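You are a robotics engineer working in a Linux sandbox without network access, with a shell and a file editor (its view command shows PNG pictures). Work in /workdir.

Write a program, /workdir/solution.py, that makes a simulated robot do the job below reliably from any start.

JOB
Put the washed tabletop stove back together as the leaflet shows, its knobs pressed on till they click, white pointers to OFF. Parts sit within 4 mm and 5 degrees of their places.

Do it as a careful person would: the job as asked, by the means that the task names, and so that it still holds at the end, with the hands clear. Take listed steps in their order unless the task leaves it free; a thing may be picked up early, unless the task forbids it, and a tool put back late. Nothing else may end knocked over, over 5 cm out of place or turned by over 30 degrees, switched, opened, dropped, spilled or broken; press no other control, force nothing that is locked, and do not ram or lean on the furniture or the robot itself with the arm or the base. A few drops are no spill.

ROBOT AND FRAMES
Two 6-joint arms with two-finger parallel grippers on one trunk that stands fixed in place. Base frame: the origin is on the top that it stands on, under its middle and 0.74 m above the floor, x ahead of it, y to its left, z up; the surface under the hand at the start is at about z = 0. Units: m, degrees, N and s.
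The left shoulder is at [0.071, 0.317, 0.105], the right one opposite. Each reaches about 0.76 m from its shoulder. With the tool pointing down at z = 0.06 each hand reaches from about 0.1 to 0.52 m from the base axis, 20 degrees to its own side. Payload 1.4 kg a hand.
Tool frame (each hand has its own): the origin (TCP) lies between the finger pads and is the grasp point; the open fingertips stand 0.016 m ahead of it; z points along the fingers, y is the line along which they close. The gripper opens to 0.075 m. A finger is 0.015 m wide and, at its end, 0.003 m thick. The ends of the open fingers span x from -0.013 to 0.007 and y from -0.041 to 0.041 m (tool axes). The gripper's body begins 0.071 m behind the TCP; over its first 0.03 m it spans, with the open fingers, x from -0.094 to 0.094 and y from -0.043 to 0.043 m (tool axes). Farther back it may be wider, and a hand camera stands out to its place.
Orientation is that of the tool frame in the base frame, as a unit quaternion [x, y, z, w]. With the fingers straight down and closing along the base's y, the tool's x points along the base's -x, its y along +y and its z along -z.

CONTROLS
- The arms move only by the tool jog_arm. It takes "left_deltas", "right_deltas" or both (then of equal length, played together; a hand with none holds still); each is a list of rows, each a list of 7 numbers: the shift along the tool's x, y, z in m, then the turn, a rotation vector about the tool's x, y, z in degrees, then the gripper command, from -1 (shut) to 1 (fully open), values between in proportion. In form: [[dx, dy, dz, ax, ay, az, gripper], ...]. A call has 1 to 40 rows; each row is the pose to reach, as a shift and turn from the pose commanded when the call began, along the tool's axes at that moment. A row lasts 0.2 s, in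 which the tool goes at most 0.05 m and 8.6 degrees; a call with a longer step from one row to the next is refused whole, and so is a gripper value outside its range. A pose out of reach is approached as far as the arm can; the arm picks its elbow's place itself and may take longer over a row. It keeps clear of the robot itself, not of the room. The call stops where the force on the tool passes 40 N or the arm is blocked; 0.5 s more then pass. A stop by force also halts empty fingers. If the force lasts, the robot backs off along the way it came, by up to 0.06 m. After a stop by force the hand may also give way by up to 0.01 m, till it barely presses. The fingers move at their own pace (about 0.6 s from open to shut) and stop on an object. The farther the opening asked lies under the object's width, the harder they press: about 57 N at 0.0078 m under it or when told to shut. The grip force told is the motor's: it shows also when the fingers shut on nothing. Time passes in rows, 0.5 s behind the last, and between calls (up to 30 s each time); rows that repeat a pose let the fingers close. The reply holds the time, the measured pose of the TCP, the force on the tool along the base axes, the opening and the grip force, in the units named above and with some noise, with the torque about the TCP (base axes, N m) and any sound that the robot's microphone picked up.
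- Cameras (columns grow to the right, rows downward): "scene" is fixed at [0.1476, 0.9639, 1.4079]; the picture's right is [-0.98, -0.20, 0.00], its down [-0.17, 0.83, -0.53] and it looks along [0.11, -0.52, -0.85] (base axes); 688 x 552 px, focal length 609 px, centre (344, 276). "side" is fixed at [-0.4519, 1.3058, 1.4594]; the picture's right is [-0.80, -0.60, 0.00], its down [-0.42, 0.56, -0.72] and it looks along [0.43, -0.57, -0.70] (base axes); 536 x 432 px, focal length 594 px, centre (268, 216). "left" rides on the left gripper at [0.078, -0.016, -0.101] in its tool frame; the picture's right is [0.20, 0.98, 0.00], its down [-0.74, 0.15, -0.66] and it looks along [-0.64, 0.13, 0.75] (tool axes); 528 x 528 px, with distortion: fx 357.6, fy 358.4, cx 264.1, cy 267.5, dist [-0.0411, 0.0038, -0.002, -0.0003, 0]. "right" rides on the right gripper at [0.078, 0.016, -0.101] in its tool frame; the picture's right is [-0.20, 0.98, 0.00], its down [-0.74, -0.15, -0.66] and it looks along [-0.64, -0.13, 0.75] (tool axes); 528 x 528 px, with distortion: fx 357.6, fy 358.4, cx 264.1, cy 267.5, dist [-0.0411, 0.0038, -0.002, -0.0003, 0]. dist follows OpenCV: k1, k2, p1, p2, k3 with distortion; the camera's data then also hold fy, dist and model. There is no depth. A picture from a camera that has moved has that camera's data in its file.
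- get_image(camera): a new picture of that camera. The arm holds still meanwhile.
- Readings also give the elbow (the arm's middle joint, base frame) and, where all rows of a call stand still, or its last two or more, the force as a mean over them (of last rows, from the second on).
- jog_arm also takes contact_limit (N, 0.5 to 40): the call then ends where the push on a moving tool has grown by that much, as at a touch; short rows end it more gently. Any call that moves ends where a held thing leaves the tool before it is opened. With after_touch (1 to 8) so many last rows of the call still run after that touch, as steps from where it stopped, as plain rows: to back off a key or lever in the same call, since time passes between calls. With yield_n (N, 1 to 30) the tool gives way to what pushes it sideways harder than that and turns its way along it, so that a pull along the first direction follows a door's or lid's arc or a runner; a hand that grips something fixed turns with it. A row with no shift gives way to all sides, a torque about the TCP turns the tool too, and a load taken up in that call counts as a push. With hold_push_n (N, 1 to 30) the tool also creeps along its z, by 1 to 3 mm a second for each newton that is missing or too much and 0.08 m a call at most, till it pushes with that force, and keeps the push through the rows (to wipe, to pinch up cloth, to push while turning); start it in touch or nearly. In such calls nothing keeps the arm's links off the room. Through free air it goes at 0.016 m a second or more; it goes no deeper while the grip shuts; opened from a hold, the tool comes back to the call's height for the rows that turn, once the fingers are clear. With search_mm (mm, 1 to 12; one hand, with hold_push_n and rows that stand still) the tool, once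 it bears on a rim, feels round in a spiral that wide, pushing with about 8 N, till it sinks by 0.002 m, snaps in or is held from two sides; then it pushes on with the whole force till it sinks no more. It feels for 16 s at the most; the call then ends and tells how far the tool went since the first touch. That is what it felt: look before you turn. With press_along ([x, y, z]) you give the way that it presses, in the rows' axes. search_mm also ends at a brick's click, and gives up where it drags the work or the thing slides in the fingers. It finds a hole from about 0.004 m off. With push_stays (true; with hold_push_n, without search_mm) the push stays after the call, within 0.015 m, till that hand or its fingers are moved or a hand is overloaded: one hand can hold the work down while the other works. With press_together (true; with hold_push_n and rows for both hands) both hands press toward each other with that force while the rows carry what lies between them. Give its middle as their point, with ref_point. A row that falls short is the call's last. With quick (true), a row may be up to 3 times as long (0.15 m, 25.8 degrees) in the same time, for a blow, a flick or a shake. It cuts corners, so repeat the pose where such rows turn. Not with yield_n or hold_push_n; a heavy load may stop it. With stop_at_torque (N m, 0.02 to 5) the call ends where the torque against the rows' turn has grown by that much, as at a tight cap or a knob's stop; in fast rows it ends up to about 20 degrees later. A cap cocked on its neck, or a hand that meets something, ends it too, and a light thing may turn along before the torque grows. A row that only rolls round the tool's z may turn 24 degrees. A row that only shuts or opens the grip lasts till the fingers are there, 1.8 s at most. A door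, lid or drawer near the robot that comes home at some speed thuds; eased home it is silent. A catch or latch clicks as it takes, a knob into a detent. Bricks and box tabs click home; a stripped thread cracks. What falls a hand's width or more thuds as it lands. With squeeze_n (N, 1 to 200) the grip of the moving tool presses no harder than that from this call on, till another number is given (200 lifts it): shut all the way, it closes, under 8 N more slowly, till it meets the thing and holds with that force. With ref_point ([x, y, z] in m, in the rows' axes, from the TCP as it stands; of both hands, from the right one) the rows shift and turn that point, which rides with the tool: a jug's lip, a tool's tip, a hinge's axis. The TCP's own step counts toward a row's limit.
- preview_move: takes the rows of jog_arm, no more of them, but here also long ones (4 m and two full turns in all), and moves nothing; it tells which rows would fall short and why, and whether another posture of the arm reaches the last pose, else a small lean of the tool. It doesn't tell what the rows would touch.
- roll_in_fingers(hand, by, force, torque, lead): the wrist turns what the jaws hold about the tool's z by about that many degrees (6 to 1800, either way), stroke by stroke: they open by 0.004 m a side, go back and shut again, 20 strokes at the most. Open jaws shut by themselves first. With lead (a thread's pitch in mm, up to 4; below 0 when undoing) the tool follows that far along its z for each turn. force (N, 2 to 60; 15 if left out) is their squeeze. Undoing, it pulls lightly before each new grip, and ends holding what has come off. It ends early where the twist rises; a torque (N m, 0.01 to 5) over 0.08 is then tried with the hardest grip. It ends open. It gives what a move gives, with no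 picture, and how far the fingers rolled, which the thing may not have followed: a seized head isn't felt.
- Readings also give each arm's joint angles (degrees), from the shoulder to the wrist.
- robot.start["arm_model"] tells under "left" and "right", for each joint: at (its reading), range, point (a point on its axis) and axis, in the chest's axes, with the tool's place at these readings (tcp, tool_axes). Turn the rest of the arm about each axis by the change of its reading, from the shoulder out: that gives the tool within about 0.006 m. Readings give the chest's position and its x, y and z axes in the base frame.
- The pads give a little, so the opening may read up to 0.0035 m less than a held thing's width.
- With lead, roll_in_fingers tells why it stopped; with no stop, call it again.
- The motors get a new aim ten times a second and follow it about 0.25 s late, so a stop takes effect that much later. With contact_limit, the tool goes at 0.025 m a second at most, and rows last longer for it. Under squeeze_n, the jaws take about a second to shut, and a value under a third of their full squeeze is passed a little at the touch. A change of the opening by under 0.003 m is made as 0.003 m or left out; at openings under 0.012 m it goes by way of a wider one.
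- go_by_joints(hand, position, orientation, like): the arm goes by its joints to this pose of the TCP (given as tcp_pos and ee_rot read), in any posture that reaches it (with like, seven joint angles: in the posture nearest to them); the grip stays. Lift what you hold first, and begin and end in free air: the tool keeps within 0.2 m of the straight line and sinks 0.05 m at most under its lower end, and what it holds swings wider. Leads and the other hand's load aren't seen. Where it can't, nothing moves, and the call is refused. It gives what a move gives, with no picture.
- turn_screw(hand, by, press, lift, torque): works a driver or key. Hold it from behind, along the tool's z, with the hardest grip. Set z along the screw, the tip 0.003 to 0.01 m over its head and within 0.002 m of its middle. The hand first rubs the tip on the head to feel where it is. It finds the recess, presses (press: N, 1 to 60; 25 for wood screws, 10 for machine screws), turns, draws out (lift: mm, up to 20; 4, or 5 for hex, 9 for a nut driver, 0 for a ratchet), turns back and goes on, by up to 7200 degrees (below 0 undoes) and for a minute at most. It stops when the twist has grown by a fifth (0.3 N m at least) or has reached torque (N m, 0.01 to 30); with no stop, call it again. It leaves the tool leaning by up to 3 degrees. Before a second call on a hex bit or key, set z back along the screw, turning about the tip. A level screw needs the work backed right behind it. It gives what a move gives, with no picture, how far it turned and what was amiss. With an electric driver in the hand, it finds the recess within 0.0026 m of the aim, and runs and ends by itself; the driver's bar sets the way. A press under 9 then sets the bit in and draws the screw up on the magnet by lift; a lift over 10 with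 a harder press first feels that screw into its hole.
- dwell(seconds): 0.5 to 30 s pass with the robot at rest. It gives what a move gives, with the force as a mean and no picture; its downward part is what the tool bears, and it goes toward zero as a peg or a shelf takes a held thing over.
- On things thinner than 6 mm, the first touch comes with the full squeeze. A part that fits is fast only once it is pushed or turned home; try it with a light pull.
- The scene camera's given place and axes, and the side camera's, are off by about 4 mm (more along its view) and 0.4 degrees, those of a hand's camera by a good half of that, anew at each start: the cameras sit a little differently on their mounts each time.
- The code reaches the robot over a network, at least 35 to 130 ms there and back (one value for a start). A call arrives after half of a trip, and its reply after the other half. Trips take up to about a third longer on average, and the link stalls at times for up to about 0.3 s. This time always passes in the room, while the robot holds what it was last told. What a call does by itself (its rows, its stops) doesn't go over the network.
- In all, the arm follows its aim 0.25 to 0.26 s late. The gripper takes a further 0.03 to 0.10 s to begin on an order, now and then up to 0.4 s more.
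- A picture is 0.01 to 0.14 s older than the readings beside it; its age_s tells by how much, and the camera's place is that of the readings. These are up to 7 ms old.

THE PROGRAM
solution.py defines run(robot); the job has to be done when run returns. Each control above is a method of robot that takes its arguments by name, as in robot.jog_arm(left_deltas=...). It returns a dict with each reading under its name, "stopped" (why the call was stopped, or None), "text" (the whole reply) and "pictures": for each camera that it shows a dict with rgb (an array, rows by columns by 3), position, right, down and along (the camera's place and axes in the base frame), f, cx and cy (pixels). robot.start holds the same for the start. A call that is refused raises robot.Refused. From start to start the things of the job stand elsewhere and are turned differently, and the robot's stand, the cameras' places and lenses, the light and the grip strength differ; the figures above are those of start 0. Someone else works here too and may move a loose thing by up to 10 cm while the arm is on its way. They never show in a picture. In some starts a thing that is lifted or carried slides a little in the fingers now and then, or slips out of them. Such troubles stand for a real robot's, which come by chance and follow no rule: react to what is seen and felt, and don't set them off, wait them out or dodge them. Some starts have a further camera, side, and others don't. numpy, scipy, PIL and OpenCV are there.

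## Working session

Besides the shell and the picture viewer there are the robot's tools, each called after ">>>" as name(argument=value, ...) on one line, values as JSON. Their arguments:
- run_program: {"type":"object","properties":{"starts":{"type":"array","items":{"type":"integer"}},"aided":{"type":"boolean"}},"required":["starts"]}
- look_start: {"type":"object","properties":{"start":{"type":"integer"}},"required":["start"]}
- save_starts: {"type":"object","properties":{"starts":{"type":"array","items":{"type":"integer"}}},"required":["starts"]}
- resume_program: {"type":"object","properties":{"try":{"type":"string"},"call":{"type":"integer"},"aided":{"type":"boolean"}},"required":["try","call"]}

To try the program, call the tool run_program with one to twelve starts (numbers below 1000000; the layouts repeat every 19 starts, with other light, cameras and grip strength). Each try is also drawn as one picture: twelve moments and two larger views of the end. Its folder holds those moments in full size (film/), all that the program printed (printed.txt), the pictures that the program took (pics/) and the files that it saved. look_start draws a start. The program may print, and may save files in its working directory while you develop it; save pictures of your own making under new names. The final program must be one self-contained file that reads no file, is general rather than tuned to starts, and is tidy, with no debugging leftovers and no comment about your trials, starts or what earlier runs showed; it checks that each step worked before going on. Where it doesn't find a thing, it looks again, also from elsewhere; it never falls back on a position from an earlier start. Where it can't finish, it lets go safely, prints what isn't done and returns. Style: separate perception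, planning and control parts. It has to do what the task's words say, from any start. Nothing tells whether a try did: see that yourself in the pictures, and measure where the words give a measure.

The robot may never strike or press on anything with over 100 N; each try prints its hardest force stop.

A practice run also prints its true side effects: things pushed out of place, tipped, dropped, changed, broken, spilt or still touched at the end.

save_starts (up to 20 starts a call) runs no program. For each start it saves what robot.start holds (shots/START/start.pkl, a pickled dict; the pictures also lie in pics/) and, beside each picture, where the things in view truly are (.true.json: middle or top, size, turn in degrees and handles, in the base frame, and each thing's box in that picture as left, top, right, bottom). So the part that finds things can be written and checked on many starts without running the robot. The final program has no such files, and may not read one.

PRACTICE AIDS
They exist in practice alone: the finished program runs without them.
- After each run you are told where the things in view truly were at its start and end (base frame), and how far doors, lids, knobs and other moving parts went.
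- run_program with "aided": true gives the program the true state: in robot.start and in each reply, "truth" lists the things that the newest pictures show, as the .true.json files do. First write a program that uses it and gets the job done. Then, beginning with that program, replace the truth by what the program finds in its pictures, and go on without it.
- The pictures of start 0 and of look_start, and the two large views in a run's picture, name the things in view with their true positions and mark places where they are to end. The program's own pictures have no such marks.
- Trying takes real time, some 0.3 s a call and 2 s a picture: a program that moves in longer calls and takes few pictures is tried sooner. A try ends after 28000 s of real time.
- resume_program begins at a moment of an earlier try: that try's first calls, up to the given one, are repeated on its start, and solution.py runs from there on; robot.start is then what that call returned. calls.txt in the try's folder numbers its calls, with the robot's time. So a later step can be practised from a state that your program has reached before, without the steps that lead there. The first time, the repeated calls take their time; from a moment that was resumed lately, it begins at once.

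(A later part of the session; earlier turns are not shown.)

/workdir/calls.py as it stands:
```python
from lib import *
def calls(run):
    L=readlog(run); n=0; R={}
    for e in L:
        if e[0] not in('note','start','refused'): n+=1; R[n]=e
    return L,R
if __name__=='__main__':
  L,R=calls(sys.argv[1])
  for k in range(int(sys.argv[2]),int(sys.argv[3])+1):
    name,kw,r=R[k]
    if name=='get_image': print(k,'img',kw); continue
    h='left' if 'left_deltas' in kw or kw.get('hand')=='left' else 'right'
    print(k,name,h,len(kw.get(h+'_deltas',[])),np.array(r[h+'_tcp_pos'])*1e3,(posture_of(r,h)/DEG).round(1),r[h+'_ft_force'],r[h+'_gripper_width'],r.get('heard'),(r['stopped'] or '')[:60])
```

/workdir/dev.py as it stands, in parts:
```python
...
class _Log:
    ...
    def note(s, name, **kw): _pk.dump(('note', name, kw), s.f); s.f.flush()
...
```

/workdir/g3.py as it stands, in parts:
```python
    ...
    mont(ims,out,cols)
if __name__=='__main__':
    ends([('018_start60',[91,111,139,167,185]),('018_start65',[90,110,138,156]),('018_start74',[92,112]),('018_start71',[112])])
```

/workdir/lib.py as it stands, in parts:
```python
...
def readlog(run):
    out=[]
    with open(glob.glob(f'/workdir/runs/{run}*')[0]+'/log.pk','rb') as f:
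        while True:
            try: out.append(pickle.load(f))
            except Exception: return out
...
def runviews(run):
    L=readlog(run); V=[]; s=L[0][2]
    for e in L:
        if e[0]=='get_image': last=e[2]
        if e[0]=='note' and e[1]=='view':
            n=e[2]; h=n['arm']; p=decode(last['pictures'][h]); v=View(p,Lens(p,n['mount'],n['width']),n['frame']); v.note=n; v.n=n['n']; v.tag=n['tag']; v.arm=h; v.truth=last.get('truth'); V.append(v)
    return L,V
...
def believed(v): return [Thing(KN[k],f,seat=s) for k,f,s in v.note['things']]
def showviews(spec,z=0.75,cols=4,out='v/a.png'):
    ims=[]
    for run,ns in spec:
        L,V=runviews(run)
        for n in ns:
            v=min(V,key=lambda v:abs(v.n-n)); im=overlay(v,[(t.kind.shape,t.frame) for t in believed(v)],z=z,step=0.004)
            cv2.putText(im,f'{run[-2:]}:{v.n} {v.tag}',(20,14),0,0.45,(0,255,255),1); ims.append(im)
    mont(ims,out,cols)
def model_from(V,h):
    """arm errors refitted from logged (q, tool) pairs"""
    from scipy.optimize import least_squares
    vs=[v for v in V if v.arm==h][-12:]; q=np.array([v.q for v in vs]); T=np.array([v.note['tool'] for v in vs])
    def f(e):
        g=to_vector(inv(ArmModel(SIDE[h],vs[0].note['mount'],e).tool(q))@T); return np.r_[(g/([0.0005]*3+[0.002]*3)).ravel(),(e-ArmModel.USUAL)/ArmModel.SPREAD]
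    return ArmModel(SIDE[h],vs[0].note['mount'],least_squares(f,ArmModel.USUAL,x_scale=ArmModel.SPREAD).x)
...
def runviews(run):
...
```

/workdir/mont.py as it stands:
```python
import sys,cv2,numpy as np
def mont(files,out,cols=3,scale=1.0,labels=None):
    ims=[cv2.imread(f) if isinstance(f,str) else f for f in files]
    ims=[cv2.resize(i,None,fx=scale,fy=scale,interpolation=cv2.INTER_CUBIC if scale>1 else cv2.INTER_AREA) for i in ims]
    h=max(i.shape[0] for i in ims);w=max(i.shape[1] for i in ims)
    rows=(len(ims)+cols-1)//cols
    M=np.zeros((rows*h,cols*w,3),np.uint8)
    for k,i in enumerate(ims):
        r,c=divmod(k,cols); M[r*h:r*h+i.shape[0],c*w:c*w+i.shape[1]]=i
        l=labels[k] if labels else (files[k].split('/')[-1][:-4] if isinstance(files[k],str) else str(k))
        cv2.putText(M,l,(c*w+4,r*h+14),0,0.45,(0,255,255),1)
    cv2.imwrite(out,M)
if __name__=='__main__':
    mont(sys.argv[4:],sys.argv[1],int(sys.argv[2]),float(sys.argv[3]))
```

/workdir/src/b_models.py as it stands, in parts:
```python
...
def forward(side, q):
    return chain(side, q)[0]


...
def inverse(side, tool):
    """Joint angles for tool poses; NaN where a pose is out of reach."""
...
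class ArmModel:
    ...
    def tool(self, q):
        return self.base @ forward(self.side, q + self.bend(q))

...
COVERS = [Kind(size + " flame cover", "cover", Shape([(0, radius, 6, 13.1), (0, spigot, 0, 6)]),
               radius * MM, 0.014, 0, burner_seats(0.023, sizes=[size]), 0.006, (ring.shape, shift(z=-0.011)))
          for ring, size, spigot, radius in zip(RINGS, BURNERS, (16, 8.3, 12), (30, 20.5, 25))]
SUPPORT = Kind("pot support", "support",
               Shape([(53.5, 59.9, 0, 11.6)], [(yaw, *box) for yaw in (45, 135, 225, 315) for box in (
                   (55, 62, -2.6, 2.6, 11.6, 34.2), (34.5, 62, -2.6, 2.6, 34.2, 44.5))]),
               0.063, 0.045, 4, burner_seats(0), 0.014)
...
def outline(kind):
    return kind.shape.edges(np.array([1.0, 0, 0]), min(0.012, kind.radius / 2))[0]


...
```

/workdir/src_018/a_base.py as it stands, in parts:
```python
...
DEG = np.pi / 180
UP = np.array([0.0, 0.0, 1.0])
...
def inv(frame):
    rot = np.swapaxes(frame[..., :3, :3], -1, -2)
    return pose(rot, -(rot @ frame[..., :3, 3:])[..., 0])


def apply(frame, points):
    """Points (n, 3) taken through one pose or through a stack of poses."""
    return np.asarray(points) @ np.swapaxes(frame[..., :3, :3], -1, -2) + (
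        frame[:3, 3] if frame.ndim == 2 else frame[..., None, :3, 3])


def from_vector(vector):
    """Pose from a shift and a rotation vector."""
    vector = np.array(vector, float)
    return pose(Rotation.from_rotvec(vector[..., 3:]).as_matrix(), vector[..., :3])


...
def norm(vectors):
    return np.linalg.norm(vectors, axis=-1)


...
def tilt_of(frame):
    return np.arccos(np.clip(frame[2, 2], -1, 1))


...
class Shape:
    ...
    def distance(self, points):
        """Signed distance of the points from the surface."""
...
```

```bash
cd /workdir; export OMP_NUM_THREADS=1; sed -n 5,14p lib.py; sed -n 24,94p lib.py; python3 - <<'E'
from lib import *
L,V=runviews('020_start134')
for v in V:
    if 138<v.n<212:
        t=[t for t in v.truth if 'medium flame ring' in t['name']]
        b=[f for k,f,s in v.note['things'] if k=='medium flame ring']
        print(v.n,v.tag,t and {k:t[0][k] for k in t[0] if k in('centre','tilt','yaw')}, b and (apply(b[0],UP*0.0085)*1e3).round(1), b and (round(tilt_of(b[0])/DEG),b[0][:3,2].round(2)))
showviews([('020_start134',[140,142,143,154,156,159,176,179])],0.7)
E
python3 calls.py 020_start134 143 152
```

```text
def bgr(a): return np.ascontiguousarray(a[...,::-1]).astype('u1')
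def overlay(v,items,ctr=None,half=70,z=3,gam=0.75,col=(0,255,0),step=0.002):
    if ctr is None: x0=y0=0; size=tuple(int(k*z) for k in v.lens.size)
    else: x0,y0=(np.round(v.project(np.array(ctr)))-half).astype(int); size=(int(2*half*z),)*2
    A=np.array([[z,0,-(x0-0.5)*z-0.5],[0,z,-(y0-0.5)*z-0.5]],float)
    im=cv2.warpAffine(bgr((v.rgb/255.)**gam*255),A,size,flags=cv2.INTER_CUBIC)
    for it in items:
        P,_=visible_edges(v,it[0],it[1],step)
        for p in v.project(P)@A[:,:2].T+A[:,2]: cv2.circle(im,tuple(np.round(p).astype(int)),1 if z>1.5 else 0,it[2] if len(it)>2 else col,-1)
    return im
def readlog(run):
    out=[]
    with open(glob.glob(f'/workdir/runs/{run}*')[0]+'/log.pk','rb') as f:
        while True:
            try: out.append(pickle.load(f))
            except Exception: return out
def decode(p): return {**p,'rgb':cv2.imdecode(p['rgb'],1)}
def truth_things(ts):
    out=[]
    for t in ts:
        for k in KINDS:
            if k.name in t['name']:
                yaw=(t['yaw']+(90 if k in(KNOB,GUARD) else 0))*DEG; th=Thing(k,pose(rot_z(yaw),np.array(t['centre'])-UP*k.height/2)); th.tilt=t['tilt']; out.append(th)
    return out
def shot(i):
    s=pickle.load(open(f'/workdir/shots/{i}/start.pkl','rb')); ts={}
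    for f in glob.glob(f'/workdir/shots/{i}/pics/*.true.json'):
        for t in json.load(open(f))['things']: ts[t['name'],tuple(t['centre'])]=t
    return s,list(ts.values())
def true_stove(ts):
    t=[t for t in ts if 'tabletop stove' in t['name']][0]; return pose(rot_z((t['yaw']+90)*DEG),[*t['centre'][:2],PLATE_HEIGHT])@shift(-0.007)
def dataset(run):
    L=readlog(run); cal=[e[2] for e in L if e[0]=='note' and e[1]=='cal'][0]; V=[]; ts={}
    for e in L:
        if e[0]=='get_image' or e[0]=='start':
            for t in e[2].get('truth',[]): ts[t['name'],tuple(t['centre'])]=t
        if e[0]=='get_image': last=e[2]
        if e[0]=='note' and e[1]=='view':
            n=e[2]; h=n['arm']; p=decode(last['pictures'][h]); m=ArmModel(SIDE[h],cal['mounts'][h],cal['errors'][h])
            v=View(p,Lens(p,m.mount,n['width']),n['frame']); v.tag=n['tag']; v.arm=h; V.append(v)
    ts=list(ts.values()); fix=cal['stove']@inv(true_stove(ts)); th=truth_things(ts)
    for t in th: t.frame=(fix if run.startswith('008') else shift(*(cal['stove']-true_stove(ts))[:3,3]))@t.frame
    return cal,V,th
RUNS=['008_start3']+[f'009_start{i}' for i in (39,40,42,43,47,53)]
def runviews(run):
    L=readlog(run); V=[]; s=L[0][2]
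    for e in L:
        if e[0]=='get_image': last=e[2]
        if e[0]=='note' and e[1]=='view':
            n=e[2]; h=n['arm']; p=decode(last['pictures'][h]); v=View(p,Lens(p,n['mount'],n['width']),n['frame']); v.note=n; v.n=n['n']; v.tag=n['tag']; v.arm=h; v.truth=last.get('truth'); V.append(v)
    return L,V
KN={k.name:k for k in KINDS}
def believed(v): return [Thing(KN[k],f,seat=s) for k,f,s in v.note['things']]
def showviews(spec,z=0.75,cols=4,out='v/a.png'):
    ims=[]
    for run,ns in spec:
        L,V=runviews(run)
        for n in ns:
            v=min(V,key=lambda v:abs(v.n-n)); im=overlay(v,[(t.kind.shape,t.frame) for t in believed(v)],z=z,step=0.004)
            cv2.putText(im,f'{run[-2:]}:{v.n} {v.tag}',(20,14),0,0.45,(0,255,255),1); ims.append(im)
    mont(ims,out,cols)
def model_from(V,h):
    """arm errors refitted from logged (q, tool) pairs"""
    from scipy.optimize import least_squares
    vs=[v for v in V if v.arm==h][-12:]; q=np.array([v.q for v in vs]); T=np.array([v.note['tool'] for v in vs])
    def f(e):
        g=to_vector(inv(ArmModel(SIDE[h],vs[0].note['mount'],e).tool(q))@T); return np.r_[(g/([0.0005]*3+[0.002]*3)).ravel(),(e-ArmModel.USUAL)/ArmModel.SPREAD]
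    return ArmModel(SIDE[h],vs[0].note['mount'],least_squares(f,ArmModel.USUAL,x_scale=ArmModel.SPREAD).x)
_rv=runviews
def runviews(run):
    L,V=_rv(run); last=L[0][2]; Q={}; n=0
    for e in L:
        if e[0] not in('note','start','refused'):
            n+=1
            if 'left_tcp_pos' in e[2]: last=e[2]
            Q[n]=last
    for v in V: v.reply=Q[v.n]; v.q=posture_of(v.reply,v.arm)
    return L,V
def mkview(t):
    l=Lens.__new__(Lens); l.__dict__=t[1]; return View({'rgb':t[0]},l,t[2])

141 look_at {'centre': [0.549, 0.255, 0.017], 'yaw': 38.0, 'tilt': 23} [553.4 250.3  14.1] (23, array([-0.02, -0.39,  0.92]))
143 hover_over {'centre': [0.549, 0.255, 0.017], 'yaw': 38.0, 'tilt': 23} [551.2 253.9  16.8] (24, array([-0.01, -0.4 ,  0.92]))
155 look_at {'centre': [0.574, 0.247, 0.014], 'yaw': -5.0, 'tilt': 16} [553.6 251.8  14.7] (24, array([ 0.  , -0.41,  0.91]))
157 look_at {'centre': [0.574, 0.247, 0.014], 'yaw': -5.0, 'tilt': 16} [574.7 250.   14.7] (17, array([ 0.14, -0.25,  0.96]))
159 hover_over {'centre': [0.574, 0.247, 0.014], 'yaw': -5.0, 'tilt': 16} [575.1 249.9  14.4] (16, array([ 0.14, -0.25,  0.96]))
175 look_at {'centre': [0.594, 0.246, 0.009], 'yaw': -13.0, 'tilt': 0} [576.3 247.2  13.8] (16, array([ 0.13, -0.24,  0.96]))
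177 look_at {'centre': [0.594, 0.246, 0.009], 'yaw': -13.0, 'tilt': 0} [594.4 250.5   9.8] (0, array([ 0., -0.,  1.]))
179 hover_over {'centre': [0.594, 0.246, 0.009], 'yaw': -13.0, 'tilt': 0} [594.1 251.    9.9] (0, array([0., 0., 1.]))
193 look_at {'centre': [0.592, 0.226, 0.01], 'yaw': -11.0, 'tilt': 4} [594.7 245.2   8.6] (0, array([0., 0., 1.]))
195 look_at {'centre': [0.592, 0.226, 0.01], 'yaw': -11.0, 'tilt': 4} [591.5 227.8  11.6] (1, array([-0.  ,  0.01,  1.  ]))
197 look_at {'centre': [0.592, 0.226, 0.01], 'yaw': -11.0, 'tilt': 4} [591.  225.1  11.6] (0, array([-0.,  0.,  1.]))
199 hover_over {'centre': [0.592, 0.226, 0.01], 'yaw': -11.0, 'tilt': 4} [591.  225.   11.5] (0, array([0., 0., 1.]))
211 look_at {'centre': [0.616, 0.22, 0.01], 'yaw': -25.0, 'tilt': 4} [595.1 226.    9.3] (3, array([-0.  ,  0.05,  1.  ]))
143 img {'camera': 'left'}
144 jog_arm left 4 [546.9 254.   69.5] [ 4.  36.6 73.4 55.6 42.4 87.1] [1.2, 1.4, 1.4] 0.0691 None 
145 jog_arm left 11 [551.  248.8  34.7] [ 3.2 39.5 76.4 50.  41.8 86.6] [0.4, -0.3, 1.9] 0.0691 None 
146 jog_arm left 5 [548.  242.9  57.3] [ 2.3 39.  71.7 56.1 41.  85.1] [-0.3, 0.0, -1.6] 0.0691 None 
147 jog_arm left 11 [550.8 249.6  32.4] [ 3.3 39.3 77.4 48.9 42.1 86.3] [0.4, -0.6, 1.4] 0.0691 None 
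148 jog_arm left 5 [547.5 242.5  57. ] [ 2.3 39.  71.8 56.1 41.3 85.2] [-4.4, 0.2, -3.4] 0.0691 None 
149 jog_arm left 13 [550.4 249.4  24.9] [ 3.4 39.8 78.3 47.7 42.3 86.5] [0.6, -0.7, 0.8] 0.0691 None 
150 jog_arm left 4 [552.2 245.3  27.8] [ 3.4 39.9 78.2 47.3 43.9 86.5] [-2.7, -1.4, 0.7] 0.008 None 
151 jog_arm left 4 [552.  246.1  27.1] [ 3.5 39.9 78.3 47.2 43.8 86.6] [-0.2, -0.2, 1.7] 0.0691 None 
152 jog_arm left 9 [550.3 245.1  59.5] [ 3.3 38.9 72.2 55.3 43.7 86.5] [0.9, -1.1, -2.2] 0.0691 None 
```

View /workdir/v/a.png

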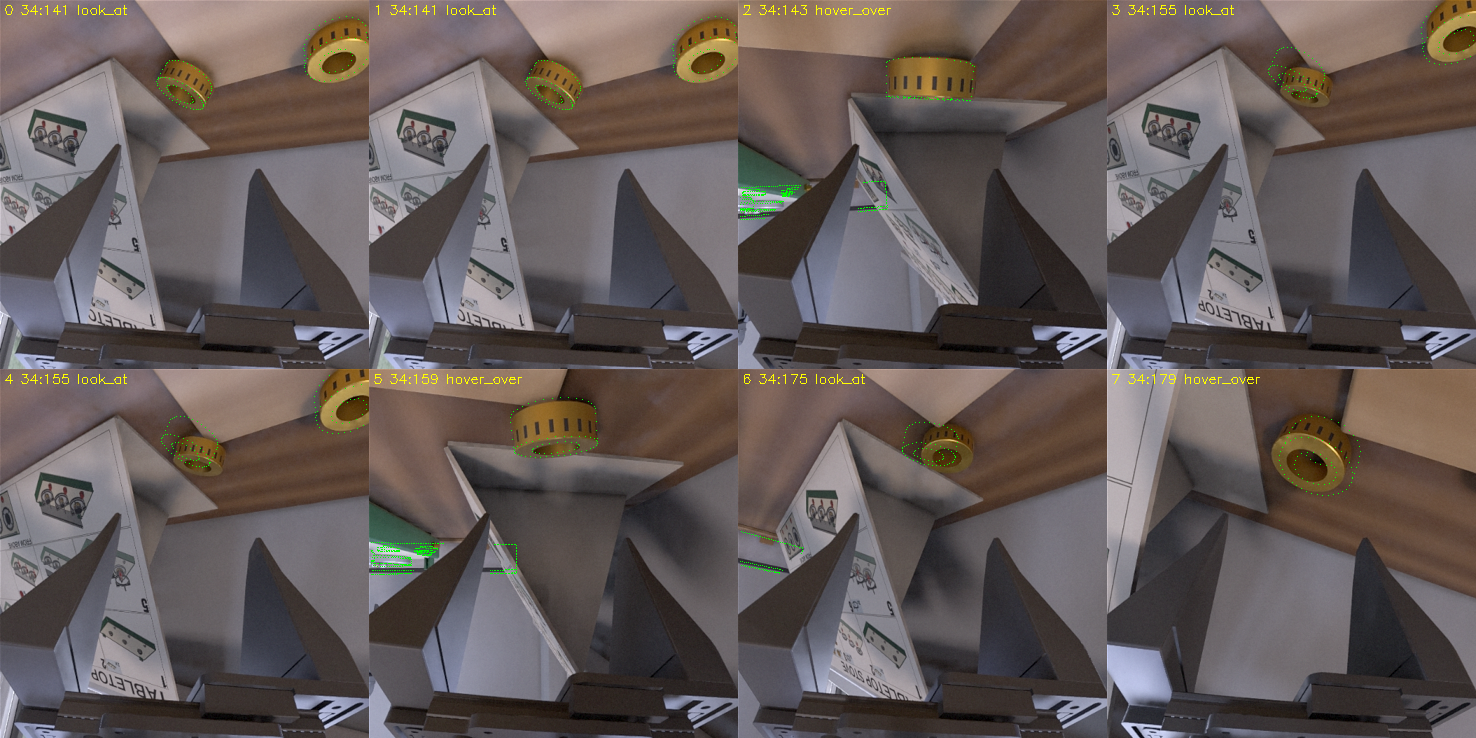

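```bash
cd /workdir; cat > solution.py <<'E'
import cv2, numpy as np
def run(robot):
    ims=[]
    def pic():
        ims.append(robot.get_image(camera="left")["pictures"]["left"]["rgb"][...,::-1])
    pic()
    for g in (0.5,0.25,0.0,-1):
        r=robot.jog_arm(left_deltas=[[0,0,0,0,0,0,g]]*3); print(r["left_gripper_width"],r["left_tcp_pos"]); pic()
    cv2.imwrite("m.png",np.hstack([i[60:400,100:440] for i in ims]))
E
```

```text
(no output)
```

>>> resume_program(try="020_start134", call=149, aided=true)

```text
start 134: the program ran to its end; ended at 393 s after 9 calls; force stops 0; side effects: stove ring2 is still touched; picture: runs/023_start134/film.png
truly, at the start (base frame, m): green tabletop stove middle [0.31, 0.001, 0.04], turned -87.0 degrees; drip bowl middle [0.475, -0.402, 0.017], turned 78.0 degrees; large flame ring middle [0.455, 0.331, 0.019], turned 151.0 degrees; large flame cover middle [0.352, -0.371, 0.017], turned -90.0 degrees; pot support middle [0.34, 0.5, 0.033], turned -90.0 degrees; drip bowl middle [0.525, -0.611, 0.016], turned -103.0 degrees; small flame ring middle [0.557, 0.372, 0.019], turned 108.0 degrees; small flame cover middle [0.319, -0.468, 0.017], turned 0.0 degrees; pot support middle [0.337, 0.357, 0.033], turned 84.0 degrees; drip bowl middle [0.23, -0.583, 0.017], turned -100.0 degrees; medium flame ring middle [0.549, 0.255, 0.017], turned 38.0 degrees; medium flame cover middle [0.262, -0.352, 0.017], turned -90.0 degrees; pot support middle [0.522, 0.54, 0.033], turned -65.0 degrees; wind guard middle [0.396, -0.287, 0.048], turned 0.0 degrees; red stove knob middle [0.155, 0.402, 0.013], turned -71.0 degrees; red stove knob middle [0.178, 0.467, 0.019], turned 9.0 degrees
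truly, at the end (base frame, m): green tabletop stove middle [0.31, 0.001, 0.04], turned -87.0 degrees; drip bowl middle [0.322, 0.001, 0.062], turned 107.0 degrees; large flame ring middle [0.455, 0.331, 0.019], turned 151.0 degrees; large flame cover middle [0.352, -0.371, 0.017], turned -90.0 degrees; pot support middle [0.34, 0.5, 0.033], turned -90.0 degrees; drip bowl middle [0.328, -0.143, 0.062], turned -11.0 degrees; small flame ring middle [0.557, 0.372, 0.019], turned 108.0 degrees; small flame cover middle [0.319, -0.468, 0.017], turned 0.0 degrees; pot support middle [0.337, 0.357, 0.033], turned 84.0 degrees; drip bowl middle [0.316, 0.146, 0.062], turned 110.0 degrees; medium flame ring middle [0.549, 0.255, 0.017], turned 36.0 degrees; medium flame cover middle [0.262, -0.352, 0.017], turned -90.0 degrees; pot support middle [0.522, 0.54, 0.033], turned -65.0 degrees; wind guard middle [0.396, -0.287, 0.048], turned 0.0 degrees; red stove knob middle [0.155, 0.402, 0.013], turned -71.0 degrees; red stove knob middle [0.178, 0.467, 0.019], turned 9.0 degrees
0.056 [0.5504, 0.2487, 0.0239]
0.0461 [0.5505, 0.2476, 0.0245]
0.0461 [0.5505, 0.2475, 0.0244]
0.0461 [0.5505, 0.2475, 0.0244]
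```

View /workdir/runs/023_start134/m.png

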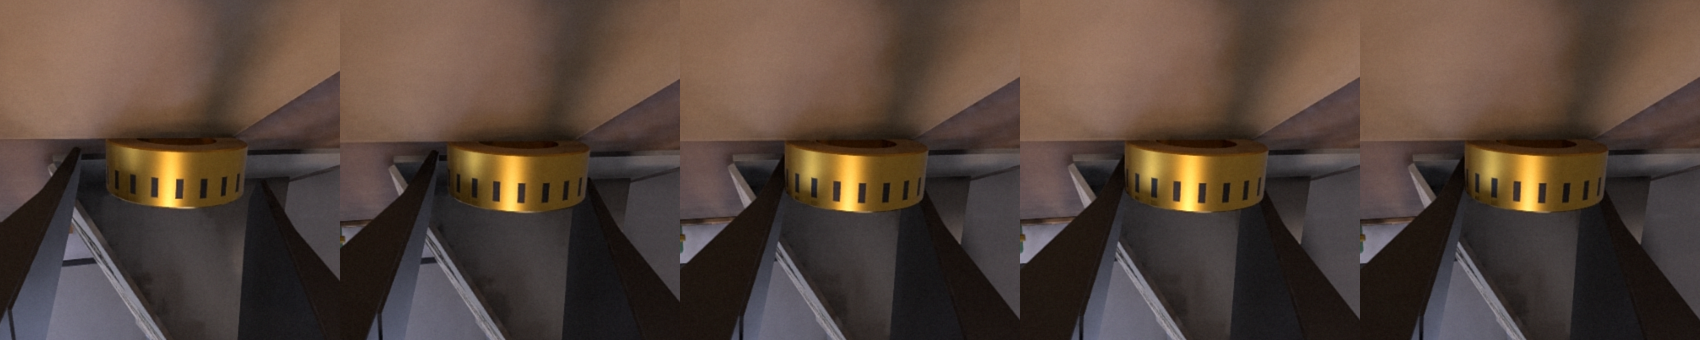

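```bash
cd /workdir; export OMP_NUM_THREADS=1; f(){ echo "== $1"; awk -v a=$2 -v b=$3 '$1>=a && $1<=b' runs/020_start$1/dev.txt | cut -c1-150 | uniq; }; f 138 470 600; f 141 455 505; f 133 470 515; f 148 445 522
```

```text
== 138
472    down [ 0.7 -0.3  2.1  0.1 -0.2 -0.2]
476    rests 0.73 [-0.4  0.3 -0.3 -0.5  0.7 -0.1]
480    under 0.65 [ 0.1 -0.3  0.2 -0.3 -0.1  0.1]
480  > pot support 0 left final cost 0.6 lean 10
486    reach [-0.5  0.  -1. ]
487    width 0.0057
489    hold 0.64 [-0.8  0.2  1.2 -0.   0.4  0. ]
491    hold 0.74 [ 0.6  0.   0.3 -0.3 -0.7  0.2]
491    seat [-0.7 -1.7 -0.3] None
500    down [-2.8  4.8 15.5  1.6  1.1 -0.1]
501    feel None None
501    down [-3.5  3.2 15.9  1.4  1.3  0. ]
505    hold 0.77 [ 0.2  0.3  0.1  0.  -0.2 -0.2]
505    seat [ 0.2 -1.1  0.3] None
514    down [-2.8  4.9 15.5  1.8  1.1  0.1]
515    feel None None
515    down [-2.7  5.3 15.5  1.1  1.2  0.3]
519    hold 0.74 [-0.  -0.1 -0.   0.1  0.1 -0.1]
519    seat [ 0.5 -0.3  0.3] None
528    down [-2.1  4.8 15.5  1.7  1.4 -0.1]
529    feel None None
529    down [-0.9  7.6 16.1  0.1  2.5  0.7]
533    hold 0.76 [ 0.1 -0.3 -0.3  0.2 -0.2  0. ]
533    seat [ 0.9 -0.   0.1] None
542    down [ 7.2  1.9 13.5  1.4 -0.4 -0.5]
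543    feel None None
543    down [ 5.   2.5 11.9 -0.8  0.8 -0.6]
544 Setback: the pot support doesn't go home
548    hold 0.78 [-0.   0.2  0.3  0.1  0.1 -0. ]
566    under 0.77 [ 0.7 -0.2  0.   0.1 -0.   0.1]
566  > pot support 0 left final cost 0.9 lean 0
570    reach [ 0.2  0.6 -0.5]
571    width 0.0057
573    hold 0.73 [-0.5 -0.1  0.7 -0.  -0.  -0.3]
575    hold 0.65 [ 0.5  0.7  0.  -0.1 -0.5  0.2]
575    seat [-1.5 -2.7  0.1] None
582    down [-1.7 -1.7  7.8 -0.1  0.2 -0.1]
583    feel None None
583    down [-2.  -1.4  4.5  0.5  0.1 -0.4]
587    rests 0.71 [-3.4 -0.8  5.5 -4.1  4.8 -1.1]
590    rests 0.74 [-4.7 -0.7  6.6 -4.2  5.3 -0.8]
592    rests 0.66 [-4.3 -1.1  7.  -4.4  4.9 -0.9]
592 Setback: the pot support doesn't rest as it should
== 141
459    reach [-1.7  0.5 -0.2]
460    width 0.0057
462    hold 0.66 [ 1.6  1.5  0.9  0.3 -0.3  0.1]
464    hold 0.72 [-2.7 -2.2 -4.4 -3.4  3.3  0. ]
477    rests 0.76 [  5.6   2.7   1.3  -0.3   0.2 -10.5]
479    rests 0.75 [  6.1   2.9   1.4  -0.4   0.2 -10.6]
481    rests 0.74 [  6.4   3.2   1.8  -0.3   0.1 -10.5]
481 Setback: the pot support doesn't rest as it should
487    under 0.72 [ 0.1 -0.2  0.6  0.2  0.1  0. ]
487  > pot support 0 left final cost 0.3 lean 8
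493    reach [ 0.3  0.2 -1.9]
494    width 0.0057
496    hold 0.69 [-0.1  0.4  0.3  0.2  0.1  0.1]
498    hold 0.66 [-0.5 -0.   0.  -0.4  0.3 -0.1]
498    seat [-0.4  0.1 -0.8] None
== 133
473    reach [2.2 1.6 0.1]
474    width 0.0059
476    hold 0.75 [-0.1 -0.5  1.6  0.   0.1  0.4]
478    hold 0.79 [-0.4 -0.1  0.  -0.   0.1 -0.2]
491    rests 0.79 [  4.3   4.1   0.4  -0.    0.1 -10.2]
493    rests 0.81 [  5.8   3.9  -0.3   0.1  -0.1 -10.3]
495    rests 0.82 [ 4.4  5.8 -0.   0.3 -0.1 -9.8]
495 Setback: the pot support doesn't rest as it should
501    under 0.81 [ 1.2  0.7  0.2  0.1 -0.1  0.2]
501  > pot support 0 left final cost 0.1 lean 0
505    reach [-0.6  0.3 -0.2]
506    width 0.0059
508    hold 0.75 [-0.   0.2  0.2  0.  -0.2  0.2]
510    hold 0.73 [-0.1 -0.2 -0.1 -0.  -0.1 -0.1]
510    seat [ 0.1 -1.7  0.3] None
== 148
445    reach [-0.4  0.7 -0.2]
446    width 0.0059
448    hold 0.69 [ 0.9 -1.1  2.   0.  -0.   0.1]
450    hold 0.73 [-2.2  2.4 -4.9  3.5  3.3 -0. ]
463    rests 0.76 [  4.2   3.1   1.7  -0.1  -0.  -10.3]
465    rests 0.8 [  5.    3.4   1.2   0.1  -0.1 -10.3]
467    rests 0.76 [ 4.1  5.4  1.6  0.2  0.  -9.9]
467 Setback: the pot support doesn't rest as it should
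473    under 0.76 [ 1.  -0.3  0.1  0.1 -0.1 -0. ]
473  > pot support 0 left final cost 0.1 lean 0
481    reach [-0.1  0.1 -0.7]
482    width 0.0059
484    hold 0.71 [ 0.1 -0.2  0.7 -0.  -0.1 -0.2]
486    hold 0.73 [ 0.2 -0.2 -0.2  0.3 -0.1 -0.1]
486    seat [ 0.  -1.7  0.5] None
495    down [-0.3  0.1  0.4  0.  -0.1  0.1]
499    rests 0.74 [-1.2  1.9 -0.4  0.8  0.5  0.2]
508    guard 0.64 [ 1.8 -4.8  0.3 -0.2  0.  -0.1]
510    under 0.6 [-3.   0.1 -0.3  0.  -0.  -0.2]
510  > wind guard 0 right final cost 4.0 lean 30
514    reach [0.5 1.  1. ]
515    width 0.007
522    both 0.62 [-0.5  0.6 -0.7  2.   0.5 -0.1] [   3.4  197.4   58.5   -1.9 -202.3   43.6]
522 Setback: a move is out of the right arm's reach
```

```bash
cd /workdir; export OMP_NUM_THREADS=1; cat > tr.py <<'E'
from lib import *
def changes(run,name='',tol=0.002):
    L=readlog(run); n=0; last={}
    for e in L:
        if e[0] in('note','refused'): continue
        if e[0]!='start': n+=1
        cur={}
        for t in e[2].get('truth') or []:
            if name in t['name']:
                key=t['name']; c=np.array(t['centre']); old=last.setdefault(key,[])
                if not any(norm(c-o[0])<tol and abs(t['tilt']-o[1])<3 for o in old[-4:]): old.append((c,t['tilt'])); print(n,e[0],key,t['centre'],'yaw',t['yaw'],'tilt',t['tilt'])
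if __name__=='__main__': changes(sys.argv[1],sys.argv[2])
E
python3 tr.py 020_start138 "large flame cover"; python3 tr.py 020_start138 "drip bowl" | tail -5; grep -n "large flame cover" runs/020_start138/dev.txt; awk '$1>=330 && $1<=470' runs/020_start138/dev.txt | cut -c1-120 | uniq | grep -v "reach\|width"
```

```text
0 start large flame cover [0.387, -0.501, 0.017] yaw -129.0 tilt 0
324 jog_arm large flame cover [0.384, -0.499, 0.05] yaw -129.0 tilt 1
326 jog_arm large flame cover [0.296, -0.003, 0.188] yaw -5.0 tilt 0
327 jog_arm large flame cover [0.33, 0.04, 0.125] yaw -5.0 tilt 1
329 jog_arm large flame cover [0.331, 0.045, 0.089] yaw -4.0 tilt 1
330 jog_arm large flame cover [0.331, 0.042, 0.13] yaw -4.0 tilt 1
331 jog_arm large flame cover [0.329, 0.044, 0.097] yaw -4.0 tilt 0
332 jog_arm large flame cover [0.332, 0.042, 0.132] yaw -4.0 tilt 1
337 jog_arm large flame cover [0.331, 0.046, 0.086] yaw -4.0 tilt 1
433 jog_arm large flame cover [0.339, 0.022, 0.091] yaw -10.0 tilt 0
490 jog_arm large flame cover [0.344, 0.008, 0.084] yaw 0.0 tilt 45
498 jog_arm large flame cover [0.342, 0.009, 0.084] yaw -1.0 tilt 47
516 jog_arm large flame cover [0.338, 0.01, 0.086] yaw 1.0 tilt 47
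517 go_by_joints large flame cover [0.338, 0.008, 0.084] yaw 3.0 tilt 47
530 jog_arm large flame cover [0.317, 0.009, 0.085] yaw 9.0 tilt 45
535 jog_arm large flame cover [0.312, 0.011, 0.084] yaw 7.0 tilt 48
536 jog_arm large flame cover [0.312, 0.011, 0.083] yaw 3.0 tilt 45
537 jog_arm large flame cover [0.309, 0.013, 0.084] yaw 10.0 tilt 46
539 jog_arm large flame cover [0.301, 0.02, 0.084] yaw 36.0 tilt 45
542 jog_arm large flame cover [0.3, 0.022, 0.084] yaw 39.0 tilt 47
543 jog_arm large flame cover [0.306, 0.021, 0.087] yaw 29.0 tilt 47
544 jog_arm large flame cover [0.308, 0.025, 0.094] yaw 11.0 tilt 65
545 jog_arm large flame cover [0.322, 0.054, 0.091] yaw 45.0 tilt 0
547 jog_arm large flame cover [0.321, 0.06, 0.091] yaw 39.0 tilt 0
582 jog_arm large flame cover [0.319, 0.062, 0.091] yaw 39.0 tilt 8
583 jog_arm large flame cover [0.316, 0.065, 0.091] yaw 40.0 tilt 21
584 jog_arm large flame cover [0.323, 0.059, 0.091] yaw 39.0 tilt 0
873 jog_arm large flame cover [0.32, 0.058, 0.091] yaw 47.0 tilt 0
431 jog_arm drip bowl [0.329, 0.044, 0.062] yaw -4.0 tilt 0
432 get_image drip bowl [0.34, -0.1, 0.062] yaw 163.0 tilt 0
543 jog_arm drip bowl [0.332, 0.046, 0.062] yaw -8.0 tilt 0
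544 jog_arm drip bowl [0.349, -0.245, 0.062] yaw 154.0 tilt 0
582 jog_arm drip bowl [0.33, 0.046, 0.062] yaw -7.0 tilt 0
87:318  > large flame cover 0 right final cost 1.3 lean 16
337    down [-0.1 -0.5  0.2 -0.6  0.3  0.1]
340    rests 0.83 [-0.3 -0.3 -1.3  0.2 -0.1  0. ]
344    under 0.69 [ 0.7 -0.1  1.  -0.2  0.4 -0. ]
344  > small flame cover 0 right final cost 0.7 lean 0
357    hold 0.86 [-1.5  0.8 -0.6 -0.9  0.1  0. ]
360    hold 0.8 [-0.7 -1.   0.2  0.3  0.1  0. ]
360    seat [-0.2  1.2 -0.3] [-0.8  0.1  0.2]
369    down [-0.2 -0.3 -1.5  0.   0.2 -0.1]
373    rests 0.64 [ 1.3  1.4 -1.1  0.9  0.8 -0. ]
377    under 0.68 [ 0.9  1.   0.3  0.6 -0.4 -0. ]
377  > medium flame cover 0 right final cost 0.0 lean 0
384    hold 0.88 [ 0.8 -1.2 -1.   0.1 -0.5  0. ]
386    hold 0.7 [ 0.5 -0.4 -0.6 -0.1  0.3  0. ]
386    seat [-1.   1.2 -0.5] [-1.8  0.8 -0.1]
391    down [ 0.7 -0.  -0.  -0.1 -0.3 -0.4]
395    rests 0.69 [-0.4 -0.7 -0.6  1.3 -1.5 -0. ]
400    under 0.79 [ 1.2 -0.6 -0.1 -0.3 -0.1  0.2]
400  > pot support 2 left stop cost 2.5 lean 0
409    hold 0.71 [ 0.1 -0.4  0.7 -0.4 -0.3 -0. ]
411    hold 0.71 [-0.3 -0.   0.1  0.1  0.  -0.2]
411    seat [-0.8 -2.1 -0.2] None
416    down [ 0.5  0.2  0.6  0.1 -0.   0.2]
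420    rests 0.7 [ 1.5 -1.  -0.4  0.2 -0.4  0.6]
423    under 0.66 [ 2.9 -0.8 -0.7  1.   0.6  0.7]
423  > pot support 2 right final cost 0.3 lean 8
432    hold 0.68 [-0.   0.8  1.6 -0.1  0.2  0. ]
434    hold 0.67 [-0.1  0.  -0.3  0.  -0.1  0.3]
434    seat [ 0.2 -0.   0.7] None
443    down [ 0.2 -1.2  0.1  0.  -0.  -0.1]
447    rests 0.72 [-1.  -1.  -0.7  0.8  0.5 -0.4]
452    under 0.76 [-0.   0.7 -0.   0.1  0.  -0.1]
452  > pot support 1 left final cost 0.9 lean 16
461    hold 0.72 [ 0.4  0.2 -0.1 -0.1  0.1  0.2]
463    hold 0.78 [ 0.   0.1  0.4 -0.5  0.3 -0.1]
463    seat [-1.3 -1.6  0.5] None
```

```bash
cd /workdir; export OMP_NUM_THREADS=1; python3 calls.py 020_start138 428 434; cat > t2.py <<'E'
from lib import *
from calls import calls
run='020_start138'; L,V=runviews(run); _,R=calls(run); v=[v for v in V if v.n==432][0]; m=model_from([x for x in V if x.n<=434],'right')
th=believed(v); S=v.note['stove']; sup=min([t for t in th if t.kind is SUPPORT],key=lambda t:norm(t.middle-m.tool(v.q)[:3,3]))
trk=[e[2] for e in L if e[0]=='note' and e[1]=='track' and e[2]['n']==432][-1]; hold=inv(m.tool(v.q))@trk['frame']
rows=np.array(R[433][1]['right_deltas']); aim=forward(-1,[e[2] for e in L if e[0]=='note' and e[1]=='run' and e[2]['n']==431][0]['last'])
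cov=[t for t in th if t.kind is COVERS[0]][0]
for r in rows:
    q=inverse(-1,aim@from_vector(r[:6]*([1]*3+[DEG]*3))); F=m.tool(q)@hold; P=apply(F,outline(SUPPORT))
    print((q/DEG).round(1),(apply(inv(S),F[:3,3])*1e3).round(1),'low',(apply(inv(S),P)[:,2].min()*1e3).round(1),'gap',(cov.kind.shape.distance(apply(inv(cov.frame),P)).min()*1e3).round(1))
print([t for t in v.truth if 'support' in t['name']][0]['centre'])
E
python3 t2.py
```

```text
428 jog_arm right 5 [295.1  18.1 147. ] [52.9 26.4 66.  74.7 -0.9  2.5] [-4.6, -4.5, -2.5] 0.0276 None 
429 jog_arm right 18 [291.4  22.5 107.2] [54.1 25.5 76.5 65.   0.5  3.5] [2.7, 3.3, 0.7] 0.0276 None 
430 jog_arm right 4 [290.9  21.6 106.3] [54.1 25.1 77.3 64.5  0.4  3.4] [2.9, 2.7, 0.1] 0.0057 None 
431 jog_arm right 9 [288.8  14.9 142.2] [53.8 26.  67.7 74.7  0.3  3.2] [-0.3, -1.2, -3.8] 0.0057 None 
432 img {'camera': 'right'}
433 jog_arm right 18 [ 314.2 -282.6  139.4] [  7.1  -5.  105.1  71.   -5.4 -42.7] [1.2, 1.2, -0.9] 0.0057 None 
434 img {'camera': 'right'}
[53.8 25.2 67.7 75.4  0.3  3.2] [ 11.7 137.4  40.6] low 38.9 gap 13.5
[53.2 23.9 68.2 76.4  0.1  2.5] [ 10.2 130.4  47.2] low 45.5 gap 11.6
[50.7 22.3 70.  76.2 -0.8 -0.6] [ 16.4 115.6  49.5] low 47.7 gap 12.0
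[47.3 20.1 72.6 75.9 -1.9 -4.7] [23.8 95.3 52. ] low 50.1 gap 14.7
[43.8 17.9 75.2 75.6 -3.  -8.8] [29.8 74.7 54.2] low 52.0 gap 17.8
[ 40.2  15.6  77.9  75.3  -4.  -12.9] [34.6 53.6 56.1] low 53.6 gap 21.3
[ 36.6  13.3  80.7  75.   -4.9 -17. ] [38.  31.9 57.6] low 54.9 gap 34.7
[ 33.   10.9  83.5  74.6  -5.7 -20.9] [39.8 10.1 58.6] low 55.7 gap 53.6
[ 29.3   8.4  86.5  74.3  -6.3 -24.7] [ 40.3 -12.2  59.1] low 56.1 gap 74.1
[ 25.6   5.9  89.4  73.9  -6.7 -28.3] [ 39.3 -34.7  58.9] low 56.0 gap 95.2
[ 21.9   3.4  92.5  73.5  -6.9 -31.7] [ 36.7 -57.2  58. ] low 55.4 gap 116.4
[ 18.2   0.9  95.5  73.2  -6.9 -34.8] [ 32.5 -79.6  56.4] low 54.2 gap 137.6
[ 14.5  -1.7  98.7  72.8  -6.6 -37.7] [  26.6 -102.    54. ] low 52.4 gap 159.1
[ 10.7  -4.4 101.9  72.4  -6.1 -40.4] [  19.1 -123.9   50.8] low 50.0 gap 180.3
[  7.9  -6.4 104.3  72.   -5.7 -42.3] [  12.5 -139.8   47.8] low 47.6 gap 195.9
[  6.7  -6.4 105.3  71.1  -5.5 -43.1] [  13.3 -145.9   43.6] low 43.6 gap 201.8
[  6.7  -5.5 105.3  70.2  -5.5 -43.1] [  17.9 -145.7   39.9] low 39.9 gap 201.4
[  6.7  -5.5 105.3  70.2  -5.5 -43.1] [  17.9 -145.7   39.9] low 39.9 gap 201.4
[0.338, 0.456, 0.033]
```

```bash
cd /workdir; ls; ls src; wc src/*; cat build.sh final.sh
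```

```text
__pycache__
build.sh
cal1.pkl
cal1.py
cal2.py
cal3.py
cal4.pkl
cal4.py
cal5.pkl
cal5.py
cal_004_start0.pkl
cal_004_start11.pkl
calls.py
det.py
det2.py
dev.py
dims.py
e1.py
ed.py
exp.py
extra_knobs.pkl
final.sh
g1.py
g2.py
g3.py
g4.py
g5.pkl
g5.py
g6.pkl
g6.py
g7.py
g8.py
kin.py
lib.py
lint.py
m0.py
m1.py
m2.pkl
m2.py
m3.py
meas.py
mont.py
o.py
o1.txt
o2.pkl
o2.py
o2.txt
o3.py
o4.pkl
o4.py
o5.pkl
o5.py
o6.py
only_guard.py
pics
plan.py
probe.py
runs
shots
solution.py
src
src_016
src_018
start0
t.py
t2.py
tail1.py
tail2.py
tail3.py
tail4.py
tr.py
v
vis.py
a_base.py
b_models.py
c_vision.py
d_parts.py
e_motion.py
f_grasps.py
g_control.py
h_task.py
i_job.py
   182    927   7253 src/a_base.py
   259   1793  12632 src/b_models.py
   401   2587  20700 src/c_vision.py
   419   2910  21375 src/d_parts.py
   166   1107   8585 src/e_motion.py
   229   1746  12068 src/f_grasps.py
   169    912   7927 src/g_control.py
   336   1875  17281 src/h_task.py
   395   2025  18612 src/i_job.py
  2556  15882 126433 total
#!/bin/bash
# build.sh [tail files]: solution.py from src, with optional dev tails
cd /workdir; cat src/[a-z]_*.py "$@" > solution.py; python3 -m py_compile solution.py && wc -l solution.py
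#!/bin/bash
cd /workdir; cat src/[a-z]_*.py | grep -v '^ *print("   ' | grep -v '^ *print(" >"' > solution.py; python3 -m py_compile solution.py && wc -l solution.py && python3 lint.py
```

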